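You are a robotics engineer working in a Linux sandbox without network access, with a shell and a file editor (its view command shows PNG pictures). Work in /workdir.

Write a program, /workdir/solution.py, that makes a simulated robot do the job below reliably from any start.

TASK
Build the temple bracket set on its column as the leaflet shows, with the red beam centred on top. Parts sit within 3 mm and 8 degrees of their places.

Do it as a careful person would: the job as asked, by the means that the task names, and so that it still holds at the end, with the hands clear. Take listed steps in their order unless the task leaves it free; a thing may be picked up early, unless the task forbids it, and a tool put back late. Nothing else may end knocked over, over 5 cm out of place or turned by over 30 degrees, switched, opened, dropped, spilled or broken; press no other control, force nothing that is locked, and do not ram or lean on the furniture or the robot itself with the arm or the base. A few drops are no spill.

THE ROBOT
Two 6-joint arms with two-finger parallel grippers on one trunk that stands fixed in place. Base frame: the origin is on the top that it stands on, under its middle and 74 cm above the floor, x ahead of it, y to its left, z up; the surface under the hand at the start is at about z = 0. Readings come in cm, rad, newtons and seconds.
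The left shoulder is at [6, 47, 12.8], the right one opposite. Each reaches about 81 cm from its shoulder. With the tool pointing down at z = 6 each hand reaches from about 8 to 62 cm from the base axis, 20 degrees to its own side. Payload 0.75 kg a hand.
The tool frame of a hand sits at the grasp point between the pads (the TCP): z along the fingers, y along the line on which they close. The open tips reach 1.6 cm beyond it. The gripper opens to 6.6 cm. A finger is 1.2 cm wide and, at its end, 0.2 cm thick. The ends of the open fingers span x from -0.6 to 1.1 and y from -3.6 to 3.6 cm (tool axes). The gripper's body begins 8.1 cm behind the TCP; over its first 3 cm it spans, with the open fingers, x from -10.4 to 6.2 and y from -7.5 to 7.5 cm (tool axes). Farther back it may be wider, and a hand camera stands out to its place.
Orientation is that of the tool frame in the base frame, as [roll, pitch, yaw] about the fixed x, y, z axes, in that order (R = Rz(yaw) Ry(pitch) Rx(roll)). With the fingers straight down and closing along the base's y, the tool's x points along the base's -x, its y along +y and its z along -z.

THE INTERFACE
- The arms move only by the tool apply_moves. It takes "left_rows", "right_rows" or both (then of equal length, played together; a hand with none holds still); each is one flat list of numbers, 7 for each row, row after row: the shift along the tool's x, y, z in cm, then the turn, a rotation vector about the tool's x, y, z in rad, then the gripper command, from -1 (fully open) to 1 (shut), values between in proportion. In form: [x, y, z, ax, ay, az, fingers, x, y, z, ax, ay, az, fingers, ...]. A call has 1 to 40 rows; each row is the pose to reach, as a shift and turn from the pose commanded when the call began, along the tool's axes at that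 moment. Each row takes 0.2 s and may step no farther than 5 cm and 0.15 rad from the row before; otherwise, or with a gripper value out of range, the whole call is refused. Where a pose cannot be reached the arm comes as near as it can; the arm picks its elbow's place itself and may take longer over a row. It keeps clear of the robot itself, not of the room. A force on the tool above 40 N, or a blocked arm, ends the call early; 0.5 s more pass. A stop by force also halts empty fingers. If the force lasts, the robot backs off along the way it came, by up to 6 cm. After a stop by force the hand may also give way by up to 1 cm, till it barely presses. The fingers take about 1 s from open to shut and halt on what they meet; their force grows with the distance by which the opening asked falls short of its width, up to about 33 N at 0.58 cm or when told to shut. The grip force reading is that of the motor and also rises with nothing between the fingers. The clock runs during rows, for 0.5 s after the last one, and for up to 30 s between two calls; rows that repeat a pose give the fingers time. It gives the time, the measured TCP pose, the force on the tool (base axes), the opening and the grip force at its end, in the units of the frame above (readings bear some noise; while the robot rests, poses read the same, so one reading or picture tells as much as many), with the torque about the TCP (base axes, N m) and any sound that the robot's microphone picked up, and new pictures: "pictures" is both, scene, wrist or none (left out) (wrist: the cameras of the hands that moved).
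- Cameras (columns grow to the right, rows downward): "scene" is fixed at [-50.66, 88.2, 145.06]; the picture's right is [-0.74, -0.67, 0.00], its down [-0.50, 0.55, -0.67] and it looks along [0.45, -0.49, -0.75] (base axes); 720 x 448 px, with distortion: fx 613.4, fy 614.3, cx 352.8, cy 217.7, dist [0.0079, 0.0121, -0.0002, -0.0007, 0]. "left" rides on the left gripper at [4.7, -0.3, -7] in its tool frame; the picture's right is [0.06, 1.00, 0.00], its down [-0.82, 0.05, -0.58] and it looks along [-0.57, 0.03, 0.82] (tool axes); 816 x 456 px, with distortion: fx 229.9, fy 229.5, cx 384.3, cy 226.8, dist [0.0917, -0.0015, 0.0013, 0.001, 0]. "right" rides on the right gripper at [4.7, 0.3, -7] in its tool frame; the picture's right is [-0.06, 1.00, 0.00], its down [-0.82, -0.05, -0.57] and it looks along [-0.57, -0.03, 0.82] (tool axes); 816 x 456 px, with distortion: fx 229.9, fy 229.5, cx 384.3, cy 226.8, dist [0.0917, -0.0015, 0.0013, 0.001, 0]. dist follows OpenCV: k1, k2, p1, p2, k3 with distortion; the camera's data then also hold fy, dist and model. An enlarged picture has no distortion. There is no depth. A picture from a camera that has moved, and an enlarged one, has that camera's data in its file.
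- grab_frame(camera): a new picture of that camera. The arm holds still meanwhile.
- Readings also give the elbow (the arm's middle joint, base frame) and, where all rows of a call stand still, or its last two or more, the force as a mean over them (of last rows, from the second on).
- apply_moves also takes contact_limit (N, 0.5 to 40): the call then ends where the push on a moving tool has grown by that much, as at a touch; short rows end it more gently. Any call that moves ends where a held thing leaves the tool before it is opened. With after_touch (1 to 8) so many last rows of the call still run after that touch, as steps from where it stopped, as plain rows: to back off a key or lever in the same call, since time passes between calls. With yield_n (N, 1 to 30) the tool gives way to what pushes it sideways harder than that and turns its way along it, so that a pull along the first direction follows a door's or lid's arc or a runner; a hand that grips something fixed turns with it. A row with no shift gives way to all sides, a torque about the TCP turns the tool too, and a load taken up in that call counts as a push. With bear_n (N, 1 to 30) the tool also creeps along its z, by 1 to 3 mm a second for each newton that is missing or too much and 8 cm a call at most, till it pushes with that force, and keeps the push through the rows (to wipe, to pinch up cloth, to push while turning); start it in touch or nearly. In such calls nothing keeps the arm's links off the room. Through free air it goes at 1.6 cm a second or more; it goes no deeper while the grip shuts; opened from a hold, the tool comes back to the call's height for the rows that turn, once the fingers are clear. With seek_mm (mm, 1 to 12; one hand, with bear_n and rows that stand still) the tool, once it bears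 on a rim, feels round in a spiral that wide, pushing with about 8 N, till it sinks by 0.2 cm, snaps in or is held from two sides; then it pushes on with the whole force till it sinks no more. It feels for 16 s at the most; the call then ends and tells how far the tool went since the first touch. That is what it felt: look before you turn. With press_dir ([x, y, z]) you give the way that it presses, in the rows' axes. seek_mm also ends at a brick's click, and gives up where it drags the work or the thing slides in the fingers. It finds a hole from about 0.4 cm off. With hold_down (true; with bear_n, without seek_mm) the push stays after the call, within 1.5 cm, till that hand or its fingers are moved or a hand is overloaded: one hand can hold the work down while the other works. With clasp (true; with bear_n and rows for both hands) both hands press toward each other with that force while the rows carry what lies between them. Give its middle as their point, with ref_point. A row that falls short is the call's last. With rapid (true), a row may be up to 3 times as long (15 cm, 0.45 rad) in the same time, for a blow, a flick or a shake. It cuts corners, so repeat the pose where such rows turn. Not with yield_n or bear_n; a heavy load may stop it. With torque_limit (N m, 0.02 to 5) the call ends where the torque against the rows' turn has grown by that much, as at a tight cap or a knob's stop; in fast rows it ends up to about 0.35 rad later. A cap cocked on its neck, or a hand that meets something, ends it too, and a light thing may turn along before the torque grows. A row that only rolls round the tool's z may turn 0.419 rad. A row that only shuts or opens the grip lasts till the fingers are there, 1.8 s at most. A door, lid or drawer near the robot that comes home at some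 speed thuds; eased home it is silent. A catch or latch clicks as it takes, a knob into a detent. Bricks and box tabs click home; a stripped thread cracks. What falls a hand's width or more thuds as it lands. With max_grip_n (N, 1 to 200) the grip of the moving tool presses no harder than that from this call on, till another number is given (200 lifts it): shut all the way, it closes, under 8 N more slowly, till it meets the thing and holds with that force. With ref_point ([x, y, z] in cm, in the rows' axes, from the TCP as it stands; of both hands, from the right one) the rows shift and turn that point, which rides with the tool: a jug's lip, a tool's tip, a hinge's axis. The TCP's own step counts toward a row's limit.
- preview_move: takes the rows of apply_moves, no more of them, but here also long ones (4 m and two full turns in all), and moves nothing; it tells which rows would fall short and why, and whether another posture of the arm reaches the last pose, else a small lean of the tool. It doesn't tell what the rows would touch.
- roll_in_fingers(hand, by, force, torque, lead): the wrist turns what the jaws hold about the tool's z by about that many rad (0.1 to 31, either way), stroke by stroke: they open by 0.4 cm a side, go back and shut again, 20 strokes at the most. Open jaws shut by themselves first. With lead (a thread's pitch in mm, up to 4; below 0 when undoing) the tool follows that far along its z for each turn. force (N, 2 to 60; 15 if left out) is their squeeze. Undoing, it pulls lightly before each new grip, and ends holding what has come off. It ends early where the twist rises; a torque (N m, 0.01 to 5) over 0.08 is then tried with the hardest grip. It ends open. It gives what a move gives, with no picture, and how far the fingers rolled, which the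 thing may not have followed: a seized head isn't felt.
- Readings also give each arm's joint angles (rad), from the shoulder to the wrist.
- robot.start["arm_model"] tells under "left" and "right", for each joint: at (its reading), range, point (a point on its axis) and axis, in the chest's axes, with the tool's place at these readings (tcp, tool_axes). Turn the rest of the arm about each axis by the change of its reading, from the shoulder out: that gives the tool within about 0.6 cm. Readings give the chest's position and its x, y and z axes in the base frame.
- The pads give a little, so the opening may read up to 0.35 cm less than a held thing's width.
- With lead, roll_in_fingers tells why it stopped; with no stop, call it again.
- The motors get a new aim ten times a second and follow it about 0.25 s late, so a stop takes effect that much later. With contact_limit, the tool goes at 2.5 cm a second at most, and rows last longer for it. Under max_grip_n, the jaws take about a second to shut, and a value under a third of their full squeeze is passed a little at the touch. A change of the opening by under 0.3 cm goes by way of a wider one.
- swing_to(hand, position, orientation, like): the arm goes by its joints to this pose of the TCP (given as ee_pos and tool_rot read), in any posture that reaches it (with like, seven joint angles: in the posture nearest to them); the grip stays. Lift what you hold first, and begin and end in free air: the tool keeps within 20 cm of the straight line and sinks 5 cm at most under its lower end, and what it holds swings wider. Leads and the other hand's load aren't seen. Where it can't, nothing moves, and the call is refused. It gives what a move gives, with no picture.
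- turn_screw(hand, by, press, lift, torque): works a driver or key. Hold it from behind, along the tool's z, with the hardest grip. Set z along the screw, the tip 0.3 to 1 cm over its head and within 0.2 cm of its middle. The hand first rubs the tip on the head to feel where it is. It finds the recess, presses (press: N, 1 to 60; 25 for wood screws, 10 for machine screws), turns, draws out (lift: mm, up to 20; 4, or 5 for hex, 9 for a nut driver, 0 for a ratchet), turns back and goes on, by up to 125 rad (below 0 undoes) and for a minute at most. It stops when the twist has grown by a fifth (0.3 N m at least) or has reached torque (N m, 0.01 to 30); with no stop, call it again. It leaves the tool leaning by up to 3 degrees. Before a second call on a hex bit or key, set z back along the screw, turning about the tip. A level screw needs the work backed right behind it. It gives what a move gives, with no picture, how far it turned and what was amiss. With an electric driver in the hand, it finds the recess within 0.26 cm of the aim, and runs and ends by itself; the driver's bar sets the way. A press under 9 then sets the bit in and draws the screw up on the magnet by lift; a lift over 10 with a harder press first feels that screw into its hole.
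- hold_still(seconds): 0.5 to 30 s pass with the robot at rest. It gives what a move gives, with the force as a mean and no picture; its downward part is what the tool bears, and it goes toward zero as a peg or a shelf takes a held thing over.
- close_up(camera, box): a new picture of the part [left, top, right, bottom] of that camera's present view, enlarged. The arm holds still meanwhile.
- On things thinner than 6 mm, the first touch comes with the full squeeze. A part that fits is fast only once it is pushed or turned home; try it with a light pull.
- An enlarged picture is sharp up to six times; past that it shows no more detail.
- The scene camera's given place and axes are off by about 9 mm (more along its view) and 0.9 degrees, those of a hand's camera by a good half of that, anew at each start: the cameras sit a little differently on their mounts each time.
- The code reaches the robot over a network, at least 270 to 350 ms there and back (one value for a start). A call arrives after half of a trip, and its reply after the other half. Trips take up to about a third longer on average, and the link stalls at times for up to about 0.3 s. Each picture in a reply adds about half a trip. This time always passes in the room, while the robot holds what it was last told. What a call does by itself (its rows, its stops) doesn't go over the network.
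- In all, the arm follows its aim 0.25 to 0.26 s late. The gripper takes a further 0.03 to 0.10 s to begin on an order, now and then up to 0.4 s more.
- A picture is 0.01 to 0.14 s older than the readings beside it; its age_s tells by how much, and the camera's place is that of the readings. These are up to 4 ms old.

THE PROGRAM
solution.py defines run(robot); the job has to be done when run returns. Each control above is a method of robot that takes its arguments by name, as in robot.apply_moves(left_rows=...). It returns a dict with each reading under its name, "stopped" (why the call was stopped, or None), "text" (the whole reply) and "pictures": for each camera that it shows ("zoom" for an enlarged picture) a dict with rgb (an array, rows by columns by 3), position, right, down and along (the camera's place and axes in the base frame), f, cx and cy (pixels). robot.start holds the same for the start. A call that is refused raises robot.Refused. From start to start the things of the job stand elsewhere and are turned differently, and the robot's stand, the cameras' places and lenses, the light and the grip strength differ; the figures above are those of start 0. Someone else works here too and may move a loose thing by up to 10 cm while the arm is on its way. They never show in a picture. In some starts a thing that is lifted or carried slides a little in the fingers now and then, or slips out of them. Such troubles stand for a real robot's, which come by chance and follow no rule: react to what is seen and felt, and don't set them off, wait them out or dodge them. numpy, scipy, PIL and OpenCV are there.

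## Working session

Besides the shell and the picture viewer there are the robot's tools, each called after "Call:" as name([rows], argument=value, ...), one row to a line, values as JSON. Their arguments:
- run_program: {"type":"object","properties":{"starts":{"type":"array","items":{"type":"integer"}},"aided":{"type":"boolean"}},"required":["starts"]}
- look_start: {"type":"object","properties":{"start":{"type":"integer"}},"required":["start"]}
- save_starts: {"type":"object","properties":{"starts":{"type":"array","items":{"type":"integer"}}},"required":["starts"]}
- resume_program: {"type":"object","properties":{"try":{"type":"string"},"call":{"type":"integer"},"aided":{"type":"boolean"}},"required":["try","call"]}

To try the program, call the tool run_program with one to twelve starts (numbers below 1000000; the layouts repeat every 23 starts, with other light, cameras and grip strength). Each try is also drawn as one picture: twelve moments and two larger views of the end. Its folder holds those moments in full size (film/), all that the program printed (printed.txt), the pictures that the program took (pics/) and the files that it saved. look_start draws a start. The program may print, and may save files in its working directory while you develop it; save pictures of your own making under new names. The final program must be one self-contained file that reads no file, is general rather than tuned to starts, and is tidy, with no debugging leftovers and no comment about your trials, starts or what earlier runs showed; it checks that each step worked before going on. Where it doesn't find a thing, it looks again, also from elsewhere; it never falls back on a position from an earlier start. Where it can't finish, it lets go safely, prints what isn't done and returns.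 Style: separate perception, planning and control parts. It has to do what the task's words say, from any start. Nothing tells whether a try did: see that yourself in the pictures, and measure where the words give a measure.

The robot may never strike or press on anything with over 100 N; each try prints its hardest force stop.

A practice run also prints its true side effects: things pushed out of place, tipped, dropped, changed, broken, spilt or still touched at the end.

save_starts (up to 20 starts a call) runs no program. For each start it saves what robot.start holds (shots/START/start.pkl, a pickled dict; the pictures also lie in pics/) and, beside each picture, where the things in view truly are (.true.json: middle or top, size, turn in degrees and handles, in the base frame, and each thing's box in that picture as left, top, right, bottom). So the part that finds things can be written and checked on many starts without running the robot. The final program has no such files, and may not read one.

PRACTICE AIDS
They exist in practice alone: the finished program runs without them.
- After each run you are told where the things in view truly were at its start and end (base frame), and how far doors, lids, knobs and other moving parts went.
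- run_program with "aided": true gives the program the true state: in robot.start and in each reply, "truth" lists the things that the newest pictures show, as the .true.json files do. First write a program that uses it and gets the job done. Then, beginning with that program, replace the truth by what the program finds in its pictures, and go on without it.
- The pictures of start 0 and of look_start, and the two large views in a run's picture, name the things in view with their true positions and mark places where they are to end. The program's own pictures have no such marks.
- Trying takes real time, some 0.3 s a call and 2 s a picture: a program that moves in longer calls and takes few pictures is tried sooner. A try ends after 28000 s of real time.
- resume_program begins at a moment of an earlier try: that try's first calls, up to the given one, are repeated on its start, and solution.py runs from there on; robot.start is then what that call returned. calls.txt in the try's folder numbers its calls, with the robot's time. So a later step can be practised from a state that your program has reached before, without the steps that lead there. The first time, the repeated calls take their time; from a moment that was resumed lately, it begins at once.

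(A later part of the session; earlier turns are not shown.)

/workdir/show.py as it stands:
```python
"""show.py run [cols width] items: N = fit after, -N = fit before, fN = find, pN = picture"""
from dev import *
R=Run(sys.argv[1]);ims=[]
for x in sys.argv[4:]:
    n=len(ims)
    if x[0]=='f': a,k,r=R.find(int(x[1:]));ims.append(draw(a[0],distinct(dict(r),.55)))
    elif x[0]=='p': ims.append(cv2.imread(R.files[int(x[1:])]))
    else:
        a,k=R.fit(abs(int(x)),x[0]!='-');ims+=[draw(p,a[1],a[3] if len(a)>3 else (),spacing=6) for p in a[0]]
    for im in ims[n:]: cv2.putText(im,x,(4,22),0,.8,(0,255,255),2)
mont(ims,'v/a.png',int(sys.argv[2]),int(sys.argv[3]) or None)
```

Call:
run_program(starts=[246,247,248,249,250,251,252,253,254,255,256,257])

```text
start 246: the program ran to its end; ended at 875 s after 723 calls; force stops 0; side effects: none; picture: runs/045_start246/film.png
truly, at the start (base frame, cm): stone-footed column middle [32.9, -10.7, 4.5], turned -84.0 degrees; large bearing block middle [21.6, -15.8, 1.8], turned -66.0 degrees; short reddish arm middle [31.4, 14.8, 1.6], turned 6.0 degrees; short black arm middle [14.7, -7.6, 1.6], turned -178.0 degrees; long reddish arm middle [43.5, 9.6, 1.6], turned -88.0 degrees; long black arm middle [7.9, 16.5, 1.6], turned 59.0 degrees; small bearing block middle [38.1, -22.1, 1.2], turned -116.0 degrees; small bearing block middle [26.1, -41.5, 1.2], turned -42.0 degrees; small bearing block middle [40.7, -28.4, 1.2], turned 23.0 degrees; small bearing block middle [17.7, -34.5, 1.2], turned 73.0 degrees; small bearing block middle [22.5, -51.2, 1.2], turned -67.0 degrees; small bearing block middle [36.6, -45.9, 1.2], turned -94.0 degrees; small bearing block middle [45.7, -18.5, 1.2],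 turned 93.0 degrees; eave beam middle [35.0, -34.9, 1.2], turned -2.0 degrees; plain panel middle [34.8, 44.8, 6.5], turned 0.0 degrees; lattice panel middle [34.8, 49.2, 6.5], turned 0.0 degrees
truly, at the end (base frame, cm): stone-footed column middle [32.9, -10.7, 4.5], turned -84.0 degrees; large bearing block middle [32.9, -10.7, 9.6], turned 6.0 degrees; short reddish arm middle [32.9, -10.7, 11.4], turned 96.0 degrees; short black arm middle [32.8, -10.7, 11.4], turned 6.0 degrees; long reddish arm middle [32.9, -10.7, 15.3], turned -84.0 degrees; long black arm middle [32.9, -10.7, 15.3], turned 6.0 degrees; small bearing block middle [27.6, -11.3, 13.6], turned 6.0 degrees; small bearing block middle [32.9, -10.7, 17.4], turned -84.0 degrees; small bearing block middle [32.3, -5.4, 13.5], turned 96.0 degrees; small bearing block middle [32.0, -1.8, 17.4], turned -84.0 degrees; small bearing block middle [33.9, -19.7, 17.4], turned -84.0 degrees; small bearing block middle [33.4, -16.0, 13.5], turned -84.0 degrees; small bearing block middle [38.1, -10.2, 13.6], turned -174.0 degrees; eave beam middle [32.9, -10.8, 18.8], turned -84.0 degrees; plain panel middle [34.8, 44.8, 6.5], turned 0.0 degrees; lattice panel middle [34.8, 49.2, 6.5], turned 0.0 degrees

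start 247: the program ran to its end; ended at 1312 s after 877 calls; force stops 0; side effects: none; picture: runs/045_start247/film.png
truly, at the start (base frame, cm): stone-footed column middle [31.9, -6.3, 4.5], turned -33.0 degrees; large bearing block middle [54.4, 19.2, 1.8], turned 65.0 degrees; short reddish arm middle [19.6, 17.0, 1.6], turned -125.0 degrees; short black arm middle [27.4, 19.2, 1.6], turned -86.0 degrees; long reddish arm middle [20.1, -5.9, 1.6], turned 90.0 degrees; long black arm middle [37.7, 16.0, 1.6], turned 81.0 degrees; small bearing block middle [9.2, 2.7, 1.2], turned -46.0 degrees; small bearing block middle [17.1, -20.7, 1.2], turned -127.0 degrees; small bearing block middle [24.2, -20.0, 1.2], turned -111.0 degrees; small bearing block middle [11.5, -32.8, 1.2], turned -9.0 degrees; small bearing block middle [12.1, -7.6, 1.2], turned 23.0 degrees; small bearing block middle [23.0, -35.0, 1.2], turned -73.0 degrees; small bearing block middle [48.8, -42.0, 1.2], turned -75.0 degrees; eave beam middle [41.3, -32.9, 1.2], turned 84.0 degrees; leaflet middle [56.7, -12.6, 13.3], turned -89.0 degrees; leaf halo middle [34.8, 40.2, 6.6], turned 0.0 degrees
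truly, at the end (base frame, cm): stone-footed column middle [31.9, -6.3, 4.5], turned -33.0 degrees; large bearing block middle [31.9, -6.3, 9.6], turned 148.0 degrees; short reddish arm middle [31.9, -6.3, 11.4], turned 148.0 degrees; short black arm middle [31.9, -6.4, 11.4], turned -122.0 degrees; long reddish arm middle [31.9, -6.4, 15.3], turned 148.0 degrees; long black arm middle [31.9, -6.4, 15.3], turned -122.0 degrees; small bearing block middle [24.3, -1.6, 17.4], turned 147.0 degrees; small bearing block middle [31.9, -6.4, 17.4], turned -32.0 degrees; small bearing block middle [29.2, -10.8, 13.6], turned 58.0 degrees; small bearing block middle [39.5, -11.2, 17.4], turned 147.0 degrees; small bearing block middle [34.7, -1.8, 13.6], turned -122.0 degrees; small bearing block middle [36.4, -9.2, 13.5], turned -32.0 degrees; small bearing block middle [27.4, -3.5, 13.5], turned -32.0 degrees; eave beam middle [32.1, -6.5, 18.8], turned 147.0 degrees; plain panel middle [34.8, 44.7, 6.5], turned 0.0 degrees; leaf halo middle [34.8, 40.2, 6.6], turned 0.0 degrees
Setback: the right arm was stopped: stopped in row 1 (right hand): the held thing left the tool; the commanded pose is now the measured one

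start 248: the program ran to its end; ended at 1094 s after 888 calls; force stops 0; side effects: none; picture: runs/045_start248/film.png
truly, at the start (base frame, cm): stone-footed column middle [41.4, -18.6, 4.5], turned -93.0 degrees; large bearing block middle [32.2, -2.1, 1.8], turned 174.0 degrees; short reddish arm middle [12.2, 7.4, 1.6], turned -173.0 degrees; short black arm middle [30.8, 16.2, 1.6], turned 90.0 degrees; long reddish arm middle [41.8, 21.5, 1.6], turned 90.0 degrees; long black arm middle [49.3, 12.9, 1.6], turned -93.0 degrees; small bearing block middle [17.1, -13.5, 1.2], turned -173.0 degrees; small bearing block middle [31.2, -29.0, 1.2], turned 56.0 degrees; small bearing block middle [22.0, 1.5, 1.2], turned -3.0 degrees; small bearing block middle [21.3, -29.5, 1.2], turned 126.0 degrees; small bearing block middle [45.2, -1.0, 1.2], turned -38.0 degrees; small bearing block middle [22.3, -42.3, 1.2], turned 54.0 degrees; small bearing block middle [38.0, -37.0, 1.2], turned 60.0 degrees; eave beam middle [46.8, -43.9, 1.2], turned -80.0 degrees; lattice panel middle [39.8, 49.2, 6.5], turned 0.0 degrees; plain panel middle [39.8, 44.7, 6.5], turned 0.0 degrees
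truly, at the end (base frame, cm): stone-footed column middle [41.4, -18.6, 4.5], turned -93.0 degrees; large bearing block middle [41.4, -18.6, 9.6], turned -93.0 degrees; short reddish arm middle [41.4, -18.6, 11.4], turned -93.0 degrees; short black arm middle [41.4, -18.6, 11.4], turned -3.0 degrees; long reddish arm middle [41.4, -18.6, 15.3], turned 87.0 degrees; long black arm middle [41.4, -18.6, 15.3], turned -3.0 degrees; small bearing block middle [41.7, -13.3, 13.5], turned -93.0 degrees; small bearing block middle [36.1, -18.3, 13.6], turned 177.0 degrees; small bearing block middle [41.1, -23.9, 13.5], turned 87.0 degrees; small bearing block middle [41.9, -9.6, 17.4], turned -93.0 degrees; small bearing block middle [40.9, -27.6, 17.4], turned -93.0 degrees; small bearing block middle [41.4, -18.5, 17.4], turned -93.0 degrees; small bearing block middle [46.7, -18.9, 13.6], turned -3.0 degrees; eave beam middle [41.4, -18.6, 18.8], turned 87.0 degrees; plain panel middle [39.8, 44.7, 6.5], turned 0.0 degrees; lattice panel middle [39.8, 49.2, 6.5], turned 0.0 degrees
Setback: the right arm was stopped: stopped in row 1 (right hand): the held thing left the tool; the commanded pose is now the measured one
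Setback: the right arm was stopped: stopped in row 2 (right hand): the held thing left the tool; the commanded pose is now the measured one

start 249: the program ran to its end; ended at 1110 s after 791 calls; force stops 0; side effects: none; picture: runs/045_start249/film.png
truly, at the start (base frame, cm): stone-footed column middle [37.7, -17.2, 4.5], turned 81.0 degrees; large bearing block middle [21.4, 30.7, 1.8], turned -2.0 degrees; short reddish arm middle [28.5, 0.1, 1.6], turned -94.0 degrees; short black arm middle [15.6, 6.0, 1.6], turned -110.0 degrees; long reddish arm middle [42.4, 24.1, 1.6], turned -81.0 degrees; long black arm middle [49.5, 11.2, 1.6], turned 83.0 degrees; small bearing block middle [29.6, -34.0, 1.2], turned -70.0 degrees; small bearing block middle [43.9, -3.4, 1.2], turned -177.0 degrees; small bearing block middle [18.2, -15.0, 1.2], turned -102.0 degrees; small bearing block middle [21.1, -53.4, 1.2], turned 132.0 degrees; small bearing block middle [24.3, -11.1, 1.2], turned 13.0 degrees; small bearing block middle [26.7, -18.4, 1.2], turned 42.0 degrees; small bearing block middle [43.4, -30.3, 1.2], turned -72.0 degrees; eave beam middle [49.2, -27.0, 1.2], turned 83.0 degrees; lattice panel middle [39.8, 49.2, 6.5], turned 0.0 degrees; plain panel middle [39.8, 44.8, 6.5], turned 0.0 degrees
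truly, at the end (base frame, cm): stone-footed column middle [37.7, -17.3, 4.5], turned 81.0 degrees; large bearing block middle [37.7, -17.3, 9.6], turned 81.0 degrees; short reddish arm middle [37.7, -17.4, 11.4], turned -99.0 degrees; short black arm middle [37.7, -17.3, 11.4], turned 172.0 degrees; long reddish arm middle [37.7, -17.3, 15.3], turned -98.0 degrees; long black arm middle [37.7, -17.3, 15.3], turned 171.0 degrees; small bearing block middle [36.9, -22.6, 13.5], turned -99.0 degrees; small bearing block middle [39.0, -8.4, 17.4], turned 81.0 degrees; small bearing block middle [37.7, -17.3, 17.4], turned -99.0 degrees; small bearing block middle [36.4, -26.2, 17.4], turned 81.0 degrees; small bearing block middle [38.5, -12.2, 13.5], turned 81.0 degrees; small bearing block middle [32.4, -16.5, 13.6], turned 171.0 degrees; small bearing block middle [42.9, -18.1, 13.6], turned -9.0 degrees; eave beam middle [37.7, -17.2, 18.8], turned 82.0 degrees; plain panel middle [39.8, 44.8, 6.5], turned 0.0 degrees; lattice panel middle [39.8, 49.2, 6.5], turned 0.0 degrees
Setback: the left arm was stopped: stopped in row 1 (left hand): the held thing left the tool; the commanded pose is now the measured one
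Setback: the left arm was stopped: stopped in row 2 (left hand): the held thing left the tool; the commanded pose is now the measured one

start 250: the program ran to its end; ended at 894 s after 680 calls; force stops 0; side effects: none; picture: runs/045_start250/film.png
truly, at the start (base frame, cm): stone-footed column middle [31.7, -11.8, 4.5], turned -20.0 degrees; large bearing block middle [33.0, 5.4, 1.8], turned 55.0 degrees; short reddish arm middle [21.2, 19.0, 1.6], turned -117.0 degrees; short black arm middle [44.6, 2.1, 1.6], turned -93.0 degrees; long reddish arm middle [51.4, -5.7, 1.6], turned 92.0 degrees; long black arm middle [44.8, 28.3, 1.6], turned 170.0 degrees; small bearing block middle [27.0, -37.4, 1.2], turned -85.0 degrees; small bearing block middle [48.6, -23.3, 1.2], turned -38.0 degrees; small bearing block middle [46.2, -13.7, 1.2], turned 38.0 degrees; small bearing block middle [18.1, -18.3, 1.2], turned 53.0 degrees; small bearing block middle [24.4, -50.9, 1.2], turned -159.0 degrees; small bearing block middle [33.3, -35.6, 1.2], turned 17.0 degrees; small bearing block middle [39.3, -30.8, 1.2], turned -98.0 degrees; eave beam middle [49.1, -41.4, 1.2], turned 97.0 degrees; lattice panel middle [39.8, 49.2, 6.5], turned 0.0 degrees; plain panel middle [39.8, 44.8, 6.5], turned 0.0 degrees
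truly, at the end (base frame, cm): stone-footed column middle [31.7, -11.8, 4.5], turned -20.0 degrees; large bearing block middle [31.7, -11.8, 9.6], turned 160.0 degrees; short reddish arm middle [31.7, -11.9, 11.4], turned -20.0 degrees; short black arm middle [31.7, -11.8, 11.4], turned -110.0 degrees; long reddish arm middle [31.7, -11.8, 15.3], turned 160.0 degrees; long black arm middle [31.7, -11.8, 15.3], turned 70.0 degrees; small bearing block middle [36.7, -13.6, 13.5], turned -20.0 degrees; small bearing block middle [33.5, -6.9, 13.6], turned -110.0 degrees; small bearing block middle [26.8, -10.0, 13.5], turned 160.0 degrees; small bearing block middle [29.9, -16.9, 13.6], turned -110.0 degrees; small bearing block middle [40.1, -14.9, 17.4], turned -20.0 degrees; small bearing block middle [23.2, -8.8, 17.4], turned 160.0 degrees; small bearing block middle [31.7, -11.9, 17.4], turned -20.0 degrees; eave beam middle [31.8, -11.9, 18.8], turned 160.0 degrees; plain panel middle [39.8, 44.8, 6.5], turned 0.0 degrees; lattice panel middle [39.8, 49.2, 6.5], turned 0.0 degrees
Setback: the small block does not show under the hand
Setback: the small block is not where it was
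Setback: the small block is not where it was

start 251: the program ran to its end; ended at 949 s after 736 calls; force stops 0; side effects: none; picture: runs/045_start251/film.png
truly, at the start (base frame, cm): stone-footed column middle [40.9, -9.6, 4.5], turned 79.0 degrees; large bearing block middle [15.9, -11.4, 1.8], turned -100.0 degrees; short reddish arm middle [12.1, 22.9, 1.6], turned 12.0 degrees; short black arm middle [33.2, 13.1, 1.6], turned 83.0 degrees; long reddish arm middle [39.5, 18.8, 1.6], turned -88.0 degrees; long black arm middle [56.0, 24.3, 1.6], turned 52.0 degrees; small bearing block middle [36.0, -40.1, 1.2], turned 29.0 degrees; small bearing block middle [51.1, -21.5, 1.2], turned 121.0 degrees; small bearing block middle [28.1, -6.9, 1.2], turned -125.0 degrees; small bearing block middle [34.1, -24.6, 1.2], turned -47.0 degrees; small bearing block middle [50.8, -43.4, 1.2], turned -58.0 degrees; small bearing block middle [51.1, -33.2, 1.2], turned -94.0 degrees; small bearing block middle [20.5, -32.7, 1.2], turned 70.0 degrees; eave beam middle [30.8, -51.5, 1.2], turned 18.0 degrees; lattice panel middle [39.8, 49.2, 6.5], turned 0.0 degrees; plain panel middle [39.8, 44.7, 6.5], turned 0.0 degrees
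truly, at the end (base frame, cm): stone-footed column middle [40.9, -9.6, 4.5], turned 79.0 degrees; large bearing block middle [41.0, -9.7, 9.6], turned 79.0 degrees; short reddish arm middle [41.0, -9.7, 11.4], turned -101.0 degrees; short black arm middle [41.0, -9.7, 11.4], turned -11.0 degrees; long reddish arm middle [41.0, -9.8, 15.3], turned -101.0 degrees; long black arm middle [41.0, -9.8, 15.3], turned -11.0 degrees; small bearing block middle [40.0, -15.0, 13.5], turned 79.0 degrees; small bearing block middle [46.2, -10.7, 13.6], turned 169.0 degrees; small bearing block middle [35.8, -8.8, 13.6], turned 169.0 degrees; small bearing block middle [42.0, -4.6, 13.5], turned -101.0 degrees; small bearing block middle [41.0, -9.8, 17.4], turned -100.0 degrees; small bearing block middle [42.6, -0.9, 17.4], turned -100.0 degrees; small bearing block middle [39.4, -18.6, 17.4], turned -101.0 degrees; eave beam middle [41.0, -9.7, 18.8], turned -100.0 degrees; plain panel middle [39.8, 44.7, 6.5], turned 0.0 degrees; lattice panel middle [39.8, 49.2, 6.5], turned 0.0 degrees
Setback: the short reddish arm is not where it was

start 252: the program ran to its end; ended at 1270 s after 1004 calls; force stops 0; side effects: none; picture: runs/045_start252/film.png
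truly, at the start (base frame, cm): stone-footed column middle [44.8, -10.1, 4.5], turned -82.0 degrees; large bearing block middle [30.3, -7.2, 1.8], turned 84.0 degrees; short reddish arm middle [11.4, 2.0, 1.6], turned -49.0 degrees; short black arm middle [14.2, 21.4, 1.6], turned 31.0 degrees; long reddish arm middle [36.0, 12.2, 1.6], turned -64.0 degrees; long black arm middle [61.6, 15.2, 1.6], turned 20.0 degrees; small bearing block middle [29.9, -35.1, 1.2], turned -61.0 degrees; small bearing block middle [22.5, -42.9, 1.2], turned 6.0 degrees; small bearing block middle [32.3, -15.2, 1.2], turned -102.0 degrees; small bearing block middle [21.2, -14.6, 1.2], turned 118.0 degrees; small bearing block middle [39.3, -58.1, 1.2], turned -65.0 degrees; small bearing block middle [37.8, -51.3, 1.2], turned -174.0 degrees; small bearing block middle [52.4, -37.6, 1.2], turned -131.0 degrees; eave beam middle [43.8, -34.5, 1.2], turned -79.0 degrees; arch panel middle [39.8, 48.6, 6.5], turned 0.0 degrees; lattice panel middle [39.8, 44.2, 6.5], turned 0.0 degrees
truly, at the end (base frame, cm): stone-footed column middle [44.8, -10.1, 4.5], turned -82.0 degrees; large bearing block middle [44.9, -10.1, 9.6], turned -82.0 degrees; short reddish arm middle [44.8, -10.0, 11.4], turned -82.0 degrees; short black arm middle [44.9, -10.0, 11.4], turned -172.0 degrees; long reddish arm middle [44.8, -10.0, 15.3], turned -82.0 degrees; long black arm middle [44.8, -10.0, 15.3], turned 8.0 degrees; small bearing block middle [46.1, -18.9, 17.4], turned -82.0 degrees; small bearing block middle [39.6, -10.8, 13.6], turned -171.0 degrees; small bearing block middle [45.6, -15.2, 13.6], turned 98.0 degrees; small bearing block middle [44.1, -4.7, 13.5], turned 98.0 degrees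; small bearing block middle [44.8, -10.0, 17.4], turned -82.0 degrees; small bearing block middle [43.6, -1.1, 17.4], turned -82.0 degrees; eave beam middle [44.8, -10.0, 18.8], turned -82.0 degrees; arch panel middle [39.8, 48.6, 6.5], turned 0.0 degrees; lattice panel middle [39.8, 44.2, 6.5], turned 0.0 degrees; plain panel middle [39.8, 39.8, 6.5], turned 0.0 degrees
Setback: the left arm was stopped: stopped in row 9 (left hand): the held thing left the tool; the commanded pose is now the measured one
Setback: the left arm was stopped: stopped in row 1 (left hand): the held thing left the tool; the commanded pose is now the measured one

start 253: the program ran to its end; ended at 875 s after 698 calls; force stops 0; side effects: none; picture: runs/045_start253/film.png
truly, at the start (base frame, cm): stone-footed column middle [30.9, -8.9, 4.5], turned -11.0 degrees; large bearing block middle [41.6, 7.3, 1.8], turned -155.0 degrees; short reddish arm middle [41.6, 19.6, 1.6], turned -95.0 degrees; short black arm middle [16.7, 24.0, 1.6], turned 62.0 degrees; long reddish arm middle [47.0, 24.4, 1.6], turned 96.0 degrees; long black arm middle [33.5, 23.7, 1.6], turned -102.0 degrees; small bearing block middle [49.1, -2.0, 1.2], turned -76.0 degrees; small bearing block middle [44.3, -40.7, 1.2], turned -117.0 degrees; small bearing block middle [23.5, -40.2, 1.2], turned 33.0 degrees; small bearing block middle [37.0, -31.5, 1.2], turned -53.0 degrees; small bearing block middle [13.6, -21.9, 1.2], turned -175.0 degrees; small bearing block middle [15.2, -16.3, 1.2], turned -87.0 degrees; small bearing block middle [42.9, -25.4, 1.2], turned -112.0 degrees; eave beam middle [49.8, -46.2, 1.2], turned 2.0 degrees; leaflet middle [63.7, -13.5, 13.3],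 turned -89.0 degrees; censer lid middle [28.3, 39.0, 1.5], turned -90.0 degrees
truly, at the end (base frame, cm): stone-footed column middle [30.9, -8.9, 4.5], turned -11.0 degrees; large bearing block middle [30.9, -9.0, 9.6], turned -11.0 degrees; short reddish arm middle [30.9, -9.0, 11.4], turned 169.0 degrees; short black arm middle [30.9, -9.0, 11.4], turned -101.0 degrees; long reddish arm middle [30.9, -9.0, 15.3], turned -11.0 degrees; long black arm middle [30.9, -9.0, 15.3], turned 79.0 degrees; small bearing block middle [39.7, -10.7, 17.4], turned 169.0 degrees; small bearing block middle [30.9, -9.0, 17.4], turned -11.0 degrees; small bearing block middle [22.1, -7.3, 17.4], turned 169.0 degrees; small bearing block middle [36.1, -10.0, 13.5], turned -11.0 degrees; small bearing block middle [25.6, -8.0, 13.5], turned -11.0 degrees; small bearing block middle [29.9, -14.2, 13.6], turned 79.0 degrees; small bearing block middle [31.9, -3.8, 13.6], turned -101.0 degrees; eave beam middle [31.0, -9.1, 18.8], turned 169.0 degrees; plain panel middle [39.8, 44.7, 6.5], turned 0.0 degrees; leaf halo middle [39.8, 40.2, 6.6], turned 0.0 degrees
Setback: the large block does not show under the hand
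Setback: the large block is not where it was

start 254: the program ran to its end; ended at 1037 s after 794 calls; force stops 0; side effects: none; picture: runs/045_start254/film.png
truly, at the start (base frame, cm): stone-footed column middle [34.7, -11.5, 4.5], turned -91.0 degrees; large bearing block middle [22.4, 10.1, 1.8], turned -72.0 degrees; short reddish arm middle [16.1, -11.3, 1.6], turned 65.0 degrees; short black arm middle [30.3, 16.8, 1.6], turned 0.0 degrees; long reddish arm middle [41.5, 10.9, 1.6], turned -89.0 degrees; long black arm middle [46.2, 9.3, 1.6], turned -90.0 degrees; small bearing block middle [47.1, -17.0, 1.2], turned -89.0 degrees; small bearing block middle [52.1, -40.0, 1.2], turned -17.0 degrees; small bearing block middle [37.1, -23.1, 1.2], turned 145.0 degrees; small bearing block middle [22.0, -32.5, 1.2], turned 146.0 degrees; small bearing block middle [20.9, -40.4, 1.2], turned 111.0 degrees; small bearing block middle [28.0, -41.6, 1.2], turned -53.0 degrees; small bearing block middle [26.2, -55.2, 1.2], turned 118.0 degrees; eave beam middle [41.5, -43.4, 1.2], turned 105.0 degrees; leaflet middle [62.7, -2.8, 13.3], turned -93.0 degrees; censer lid middle [28.3, 34.0, 1.5], turned -90.0 degrees
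truly, at the end (base frame, cm): stone-footed column middle [34.7, -11.5, 4.5], turned -91.0 degrees; large bearing block middle [34.7, -11.5, 9.6], turned -1.0 degrees; short reddish arm middle [34.8, -11.5, 11.4], turned -91.0 degrees; short black arm middle [34.8, -11.5, 11.4], turned 179.0 degrees; long reddish arm middle [34.8, -11.5, 15.3], turned -91.0 degrees; long black arm middle [34.8, -11.5, 15.3], turned -1.0 degrees; small bearing block middle [40.1, -11.6, 13.6], turned 179.0 degrees; small bearing block middle [34.7, -16.8, 13.5], turned -91.0 degrees; small bearing block middle [29.5, -11.4, 13.6], turned 179.0 degrees; small bearing block middle [34.9, -6.2, 13.5], turned 89.0 degrees; small bearing block middle [34.6, -20.4, 17.4], turned 89.0 degrees; small bearing block middle [34.8, -11.5, 17.4], turned -91.0 degrees; small bearing block middle [34.9, -2.4, 17.4], turned -91.0 degrees; eave beam middle [34.7, -11.5, 18.8], turned -91.0 degrees; arch panel middle [39.8, 48.6, 6.5], turned 0.0 degrees; lattice panel middle [39.8, 44.2, 6.5], turned 0.0 degrees

start 255: the program ran to its end; ended at 771 s after 637 calls; force stops 0; side effects: none; picture: runs/045_start255/film.png
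truly, at the start (base frame, cm): stone-footed column middle [38.2, -31.9, 4.5], turned 92.0 degrees; large bearing block middle [25.0, -21.3, 1.8], turned -164.0 degrees; short reddish arm middle [14.0, -10.3, 1.6], turned -110.0 degrees; short black arm middle [31.1, 7.8, 1.6], turned -139.0 degrees; long reddish arm middle [51.1, 6.3, 1.6], turned 67.0 degrees; long black arm middle [49.0, -26.9, 1.6], turned 75.0 degrees; small bearing block middle [38.1, -20.0, 1.2], turned 24.0 degrees; small bearing block middle [46.2, -49.6, 1.2], turned -174.0 degrees; small bearing block middle [44.5, -61.0, 1.2], turned -113.0 degrees; small bearing block middle [16.6, -33.1, 1.2], turned 168.0 degrees; small bearing block middle [40.1, -50.9, 1.2], turned 154.0 degrees; small bearing block middle [30.9, -73.1, 1.2], turned 83.0 degrees; small bearing block middle [25.6, -34.4, 1.2], turned 160.0 degrees; eave beam middle [27.1, -59.6, 1.2], turned 18.0 degrees; lattice panel middle [39.8, 38.0, 6.5], turned 0.0 degrees; arch panel middle [39.8, 33.6, 6.5], turned 0.0 degrees
truly, at the end (base frame, cm): stone-footed column middle [38.2, -31.9, 4.5], turned 92.0 degrees; large bearing block middle [38.2, -31.9, 9.6], turned -88.0 degrees; short reddish arm middle [38.2, -31.8, 11.4], turned -88.0 degrees; short black arm middle [38.2, -31.8, 11.4], turned 2.0 degrees; long reddish arm middle [38.2, -31.7, 15.3], turned 92.0 degrees; long black arm middle [38.2, -31.8, 15.3], turned 2.0 degrees; small bearing block middle [43.5, -31.6, 13.6], turned -178.0 degrees; small bearing block middle [38.4, -37.1, 13.5], turned -88.0 degrees; small bearing block middle [38.3, -31.7, 17.4], turned -88.0 degrees; small bearing block middle [38.5, -40.7, 17.4], turned 92.0 degrees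; small bearing block middle [38.0, -26.5, 13.5], turned 92.0 degrees; small bearing block middle [37.9, -22.7, 17.4], turned -88.0 degrees; small bearing block middle [32.9, -32.0, 13.6], turned -178.0 degrees; eave beam middle [38.2, -31.8, 18.8], turned 92.0 degrees; lattice panel middle [39.8, 38.0, 6.5], turned 0.0 degrees; arch panel middle [39.8, 33.6, 6.5], turned 0.0 degrees

start 256: the program ran to its end; ended at 908 s after 681 calls; force stops 0; side effects: none; picture: runs/045_start256/film.png
truly, at the start (base frame, cm): stone-footed column middle [37.1, -4.9, 4.5], turned -86.0 degrees; large bearing block middle [23.6, -7.8, 1.8], turned -108.0 degrees; short reddish arm middle [15.9, 20.3, 1.6], turned -40.0 degrees; short black arm middle [17.0, 0.7, 1.6], turned -164.0 degrees; long reddish arm middle [37.0, 24.1, 1.6], turned 103.0 degrees; long black arm middle [48.1, -2.1, 1.6], turned -99.0 degrees; small bearing block middle [34.1, -29.3, 1.2], turned -25.0 degrees; small bearing block middle [41.6, -15.9, 1.2], turned -8.0 degrees; small bearing block middle [34.2, -23.6, 1.2], turned 174.0 degrees; small bearing block middle [21.3, -45.5, 1.2], turned -70.0 degrees; small bearing block middle [21.5, -20.4, 1.2], turned 118.0 degrees; small bearing block middle [31.3, -15.9, 1.2], turned -93.0 degrees; small bearing block middle [42.4, -47.9, 1.2], turned -99.0 degrees; eave beam middle [48.5, -32.7, 1.2], turned -92.0 degrees; lattice panel middle [39.8, 49.2, 6.5], turned 0.0 degrees; plain panel middle [39.8, 44.8, 6.5], turned 0.0 degrees
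truly, at the end (base frame, cm): stone-footed column middle [37.1, -4.9, 4.5], turned -86.0 degrees; large bearing block middle [37.1, -4.8, 9.6], turned 94.0 degrees; short reddish arm middle [37.0, -4.9, 11.4], turned -86.0 degrees; short black arm middle [37.1, -4.9, 11.4], turned 4.0 degrees; long reddish arm middle [37.1, -5.0, 15.3], turned -86.0 degrees; long black arm middle [37.1, -5.0, 15.3], turned -176.0 degrees; small bearing block middle [37.1, -5.0, 17.4], turned 94.0 degrees; small bearing block middle [31.8, -5.3, 13.6], turned -176.0 degrees; small bearing block middle [36.7, 0.4, 13.6], turned 94.0 degrees; small bearing block middle [37.7, -13.9, 17.4], turned 94.0 degrees; small bearing block middle [37.4, -10.2, 13.5], turned 94.0 degrees; small bearing block middle [36.5, 3.9, 17.4], turned 94.0 degrees; eave beam middle [37.1, -4.9, 18.8], turned 94.0 degrees; plain panel middle [39.8, 44.8, 6.5], turned 0.0 degrees; lattice panel middle [39.8, 49.2, 6.5], turned 0.0 degrees; leaf halo middle [39.8, 40.2, 6.6], turned 0.0 degrees

start 257: the program ran to its end; ended at 988 s after 873 calls; force stops 0; side effects: none; picture: runs/045_start257/film.png
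truly, at the start (base frame, cm): stone-footed column middle [40.2, -15.6, 4.5], turned -106.0 degrees; large bearing block middle [32.4, 2.8, 1.8], turned -106.0 degrees; short reddish arm middle [62.5, 9.9, 1.6], turned -48.0 degrees; short black arm middle [27.6, 20.9, 1.6], turned 146.0 degrees; long reddish arm middle [47.2, 5.0, 1.6], turned -83.0 degrees; long black arm middle [25.4, -6.7, 1.6], turned -94.0 degrees; small bearing block middle [45.9, -27.5, 1.2], turned 173.0 degrees; small bearing block middle [40.3, -34.4, 1.2], turned -36.0 degrees; small bearing block middle [27.8, -35.9, 1.2], turned 139.0 degrees; small bearing block middle [26.5, -44.3, 1.2], turned 145.0 degrees; small bearing block middle [38.5, -27.8, 1.2], turned -33.0 degrees; small bearing block middle [19.9, -38.3, 1.2], turned 140.0 degrees; small bearing block middle [14.3, -59.5, 1.2], turned 55.0 degrees; eave beam middle [39.8, -51.5, 1.2], turned -76.0 degrees; arch panel middle [39.8, 43.6, 6.5], turned 0.0 degrees; lattice panel middle [39.8, 48.0, 6.5], turned 0.0 degrees
truly, at the end (base frame, cm): stone-footed column middle [40.2, -15.6, 4.5], turned -106.0 degrees; large bearing block middle [40.3, -15.6, 9.6], turned -105.0 degrees; short reddish arm middle [40.3, -15.5, 11.4], turned -106.0 degrees; short black arm middle [40.2, -15.5, 11.4], turned 165.0 degrees; long reddish arm middle [40.3, -15.6, 15.3], turned -106.0 degrees; long black arm middle [40.3, -15.6, 15.3], turned -16.0 degrees; small bearing block middle [45.3, -17.0, 13.6], turned -16.0 degrees; small bearing block middle [41.8, -10.4, 13.5], turned -106.0 degrees; small bearing block middle [38.9, -20.6, 13.5], turned 74.0 degrees; small bearing block middle [40.3, -15.5, 17.4], turned 74.0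 degrees; small bearing block middle [35.2, -14.1, 13.6], turned -15.0 degrees; small bearing block middle [42.7, -6.9, 17.4], turned 74.0 degrees; small bearing block middle [37.8, -24.2, 17.4], turned 74.0 degrees; eave beam middle [40.2, -15.5, 18.8], turned -106.0 degrees; arch panel middle [39.8, 43.6, 6.5], turned 0.0 degrees; lattice panel middle [39.8, 48.0, 6.5], turned 0.0 degrees
```

```bash
cd /workdir && python3 st.py 045 | cut -c1-240; for d in runs/044* runs/045*; do echo $d $(grep "INSPECT 13" $d/log.txt | tail -1 | cut -d' ' -f5-); done; sed -n '/INSERT 13/,$p' runs/045_start247/log.txt | grep -v " fit" | cut -c1-170; cat acc.py | head -30
```

```text
045_start246 L 1r+ 2l+ 3r++ 4r+ 5r+ 6r+ 7r+ 8l+ 9r++ 10r+ 11r+ 12r+ 13r+ END 874.6 c723 cpu132
045_start247 L10 1l+ 2l+ sd 3r++ 4r+ 5r+ 6r+ 7r+ 8l+ sd 9r [c499 SLIP] L R[1] 9r+-++ 10r+ 11l+ 12r+ 13r+ END 1312.2 c877 cpu357
045_start248 L2 1r+ 2r+ 3r [c128 SLIP] L 3r+-++ 4r+ 5r+ 6r+ 7r+ sd 8r+ sd [c540 SLIP] L T90 HO T51 sd 9r++ R[4] 10r+ 11r+ 12r+ R[4] 13r+ END 1094.0 c888 cpu154
045_start249 L sd 1r+ 2r+ 3r++ 4r+ 5r+ 6r+ 7r+ [c381 SLIP] L [c406 SLIP] L sd 8r+ sd 9r++ 10r+ 11l+ 12r+ 13r+ END 1109.3 c791 cpu186
045_start250 L2 1r+ 2r+ 3r++ 4r+ [c222 nosight] [c225 moved] 5r+ 6r+ [c304 moved] L 7r+ 8r+ sd 9r++ 10r+ 11r+ 12r+ 13r+ END 894.2 c680 cpu164
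045_start251 L2 1r+ [c57 moved] 2l++ 3r++ 4r+ 5r+ 6r+ 7r+ sd 8r+ sd 9r++ 10r+ 11r+ 12r+ 13r+ END 949.1 c736 cpu130
045_start252 L6 1r+ 2r+ sd FS 3r+-++ 4r+ 5r+ 6r+ 7r+ sd 8r+ sd [c575 SLIP] L T90 HO [c602 SLIP] L T90 HO T49 sd 9r+-+-++ 10r+ 11r+ 12r+ 13r+ END 1269.4 c1004 cpu194
045_start253 L3 [c22 nosight] [c26 moved] L 1r+ 2l+ 3l++ 4r+ 5r+ 6r+ 7r+ 8l+ 9l++ 10r+ 11r+ 12r+ 13r+ END 875.3 c698 cpu144
045_start254 L4 1r+ 2r+ sd 3r++ 4r+ 5r+ 6r+ 7r+ sd 8r+ sd 9r++ 10r+ 11r+ 12r+ 13r+ END 1037.0 c794 cpu129
045_start255 L 1r+ 2r+ 3r++ 4r+ 5r+ 6r+ 7r+ 8r+ 9r++ 10r+ 11r+ 12r+ 13r+ END 771.2 c637 cpu109
045_start256 L12 1r+ 2l+ 3r++ 4r+ 5r+ 6r+ 7r+ 8l+ 9r++ 10r+ 11r+ 12r+ 13r+ END 907.7 c681 cpu161
045_start257 L5 1r+ sd 2r+ sd 3r++ 4r+ 5r+ 6r+ 7r+ sd 8r+ 9r++ 10r+ 11r+ 12r+ 13r+ END 987.6 c873 cpu151
runs/044_start243 True [-0.05 0.03 0.00|0.0 -0.0 -0.0]
runs/045_start246 13 True [-0.12 0.01 0.00|0.0 0.0 -0.2]
runs/045_start247 True [-0.11 0.01 -0.00|-0.0 0.0 0.3]
runs/045_start248 True [-0.02 0.01 0.00|-0.0 0.0 -0.1]
runs/045_start249 True [0.04 0.03 -0.00|-0.0 0.0 0.2]
runs/045_start250 13 True [-0.07 0.03 -0.00|-0.0 0.0 -0.1]
runs/045_start251 13 True [0.07 0.08 0.00|-0.0 -0.0 0.3]
runs/045_start252 True [0.10 0.04 -0.01|-0.0 -0.0 -0.1]
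runs/045_start253 13 True [-0.10 0.02 -0.00|0.0 0.0 -0.0]
runs/045_start254 True [0.01 -0.00 0.00|-0.0 -0.0 0.1]
runs/045_start255 13 True [0.03 -0.03 0.00|-0.0 0.0 0.1]
runs/045_start256 13 True [-0.10 0.00 0.01|0.0 0.0 -0.2]
runs/045_start257 13 True [0.02 0.06 0.01|-0.0 -0.0 0.1]
1263.1 c849 INSERT 13 right
1269.7 c852    off [-0.13 0.00 3.94|0.5 0.6 -0.6] err [-0.84 0.94 -0.49|-4.2 -3.4 4.3] slip [0.04 0.01 0.03|0.1 -0.0 0.2]
1275.0 c855    off [-0.11 0.05 1.91|0.0 0.4 0.1] err [-0.78 0.86 -0.49|-4.2 -3.6 4.7] slip [0.14 0.00 0.04|0.4 0.1 0.2]
1275.0 c855 LINEUP 1.00 (0, 0)
1282.4 c861    off [0.04 0.03 1.24|-0.4 0.2 0.4] err [-0.79 0.86 -0.45|-4.2 -3.7 4.9] slip [0.11 0.00 0.03|0.5 0.1 0.3]
1286.6 c864    off [0.03 -0.01 0.54|0.2 0.0 0.3] err [-0.78 0.85 -0.53|-4.2 -3.6 5.0] slip [0.10 -0.00 0.05|0.5 -0.1 0.2]
1286.6 c864 DIP 1.00 True
1290.9 c867    off [-0.06 0.03 0.10|0.5 0.3 -0.0] err [-0.78 0.83 -0.44|-4.2 -3.7 5.0] slip [0.06 0.01 0.01|0.1 -0.2 0.2]
1295.1 c870    off [-0.02 0.00 0.07|0.1 0.2 -0.3] err [-0.78 0.83 -0.47|-4.2 -3.6 5.0] slip [0.04 0.02 0.00|0.0 -0.2 0.2]
1302.6 c875    off [-0.15 -0.03 -0.02|-0.4 0.5 -0.1] err [-0.93 0.98 -0.44|-4.0 -3.2 3.6]
1302.6 c875 INSPECT 13 True [-0.11 0.01 -0.00|-0.0 0.0 0.3]
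1302.6 c876 REVIEW []
1312.2 c877 END cpu 357
"""acc.py: lines 'start cx cy yaw : x y x y ...' on stdin -> offsets (mm) from the nearest nominal place, in the column's axes"""
import sys,numpy as np
N=np.array([(0,0),(5.34,0),(-5.34,0),(0,5.34),(0,-5.34),(9.04,0),(-9.04,0)])
A=[]
for l in sys.stdin:
    a,b=l.split(':');s,cx,cy,yaw=map(float,a.split());P=np.array(b.split(),float).reshape(-1,2)-(cx,cy);t=np.radians(yaw)
    P=P@np.array([[np.cos(t),-np.sin(t)],[np.sin(t),np.cos(t)]])
    k=np.linalg.norm(P[:,None]-N,axis=2).argmin(1);D=10*(P-N[k]);A+=[(kk,*d) for kk,d in zip(k,D)]
    print(int(s),'max %.1f'%np.linalg.norm(D,axis=1).max(),' '.join('%d(%.1f %.1f)'%(kk,*d) for kk,d in zip(k,D)))
A=np.array(A)
for k in range(7):
    if (A[:,0]==k).any(): print(k,A[A[:,0]==k,1:].mean(0).round(2),A[A[:,0]==k,1:].std(0).round(2))
```

```bash
cd /workdir && ls runs/045_start247 runs/045_start247/film | head -40; grep -l "truly\|true" runs/045_start247/*.txt; ls runs/045_start247/pics | grep -v zoom; head -c 600 shots/0/pics/*scene.true.json; grep " fit" runs/045_start247/log.txt | tail -12 | cut -c1-200
```

```text
runs/045_start247:
calls.txt
dev.pkl
film
film.png
log.txt
pics
printed.txt
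solution.py

runs/045_start247/film:
00_0s.png
01_46s.png
02_100s.png
03_140s.png
04_199s.png
05_310s.png
06_426s.png
07_664s.png
08_785s.png
09_921s.png
10_1134s.png
11_1312s.png
000_left.json
000_left.png
000_right.json
000_right.png
000_scene.json
000_scene.png
{"time_s": 0.0, "things": [{"name": "stone-footed column", "centre": [30.9, -8.9, 4.5], "size": [14.0, 10.4, 9.0], "yaw": -11.0, "tilt": 0, "foot_top_z": [0.0, 9.0], "box": [347, 199, 401, 245]}, {"name": "large bearing block", "centre": [41.6, 7.4, 1.8], "size": [5.7, 5.7, 3.5], "yaw": -155.0, "tilt": 0, "foot_top_z": [0.0, 3.5], "box": [299, 218, 319, 237]}, {"name": "short reddish arm", "centre": [41.6, 19.6, 1.6], "size": [13.6, 1.8, 3.2], "yaw": -95.0, "tilt": 0, "foot_top_z": [0.0, 3.3], "box": [261, 242, 294, 269]}, {"name": "short black arm", "centre": [16.6, 24.0, 1.6], "size": [13.6,1295.1 c869  fit763 p 329 c 52:0.64 lb 16:0.94 sba 11:1.00 sb 52:0.95 sb 79:1.00 sb 4:0.72 lba 174:1.00 sb 62:0.88 sb 25:1.00 rb 132:0.86 0.1s
1295.1 c870  fit764 p 330 c 160:0.67 lb 48:0.88 sra 17:0.77 sba 49:0.81 sb 34:0.94 sb 38:0.74 sb 13:0.40 sb 14:0.54 lra 26:0.29 lba 112:0.85 sb 16:0.67 sb 43:0.82 sb 6:0.83 rb 80:0.86 0.3s
1295.1 c870  fit765 p 330 c 161:0.68 lb 48:0.90 sra 17:0.77 sba 50:0.84 sb 34:0.94 sb 38:0.74 sb 13:0.40 sb 14:0.54 lra 25:0.36 lba 112:0.87 sb 15:0.70 sb 43:0.82 sb 4:1.00 rb 81:0.87 1.2s
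1295.1 c870  fit766 p 330 c 160:0.68 lb 50:0.88 sra 17:0.77 sba 50:0.81 sb 34:0.94 sb 38:0.74 sb 13:0.40 sb 14:0.54 lra 26:0.39 lba 111:0.86 sb 16:0.67 sb 43:0.82 sb 6:0.83 rb 80:0.87 0.1s
1295.1 c870  fit767 p 329 330 c 211:0.64 lb 67:0.90 sra 16:0.69 sba 61:0.89 sb 86:0.94 sb 117:0.87 sb 20:0.61 sb 15:0.94 lra 23:0.51 lba 284:0.92 sb 78:0.87 sb 63:0.91 sb 3:1.00 rb 214:0.91 0.3s
1302.6 c874  fit768 p 331 c 50:0.64 lb 43:0.93 sba 5:1.00 sb 58:1.00 sb 53:1.00 sb 27:1.00 sb 1:1.00 lba 129:0.98 sb 39:1.00 sb 59:0.99 rb 138:0.96 0.1s
1302.6 c875  fit769 p 332 c 157:0.65 lb 48:0.86 sra 17:0.87 sba 48:0.87 sb 34:0.97 sb 36:0.81 sb 15:0.68 sb 19:0.53 lra 25:0.71 lba 111:0.88 sb 37:0.59 sb 38:0.89 sb 34:0.82 rb 136:0.53 0.4s
1302.6 c875  fit770 p 332 c 161:0.66 lb 48:0.86 sra 16:0.93 sba 48:0.90 sb 34:1.00 sb 35:0.80 sb 16:0.59 sb 19:0.58 lra 27:0.68 lba 111:0.90 sb 36:0.57 sb 38:0.90 sb 33:0.92 rb 133:0.53 1.4s
1302.6 c875  fit771 p 332 c 156:0.68 lb 49:0.88 sra 16:0.86 sba 48:0.87 sb 34:0.94 sb 36:0.81 sb 16:0.64 sb 19:0.53 lra 26:0.72 lba 111:0.88 sb 37:0.53 sb 39:0.93 sb 34:0.82 rb 134:0.51 0.1s
1302.6 c875  fit772 p 331 332 c 206:0.67 lb 91:0.90 sra 16:0.86 sba 53:0.89 sb 93:0.90 sb 93:0.87 sb 43:0.82 sb 16:0.95 lra 27:0.68 lba 240:0.92 sb 73:0.80 sb 95:0.95 sb 40:0.90 rb 269:0.88 0.3s
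1302.6 c876  fit773 p 333 c 160:0.65 lb 48:0.85 sra 16:0.86 sba 49:0.90 sb 34:0.97 sb 37:0.76 sb 16:0.58 sb 14:1.00 lra 26:0.65 lba 112:0.91 sb 34:0.61 sb 38:0.89 sb 42:0.91 rb 125:0.86 0.1s
1302.6 c876  fit774 p 333 c 160:0.66 lb 50:0.82 sra 17:0.81 sba 49:0.88 sb 34:0.94 sb 38:0.74 sb 16:0.64 sb 15:0.94 lra 25:0.70 lba 112:0.90 sb 33:0.62 sb 37:0.91 sb 40:0.88 rb 128:0.84 0.4s
```

```bash
cd /workdir && python3 show.py 045_start247 2 760 767 772
```

```text
(no output)
```

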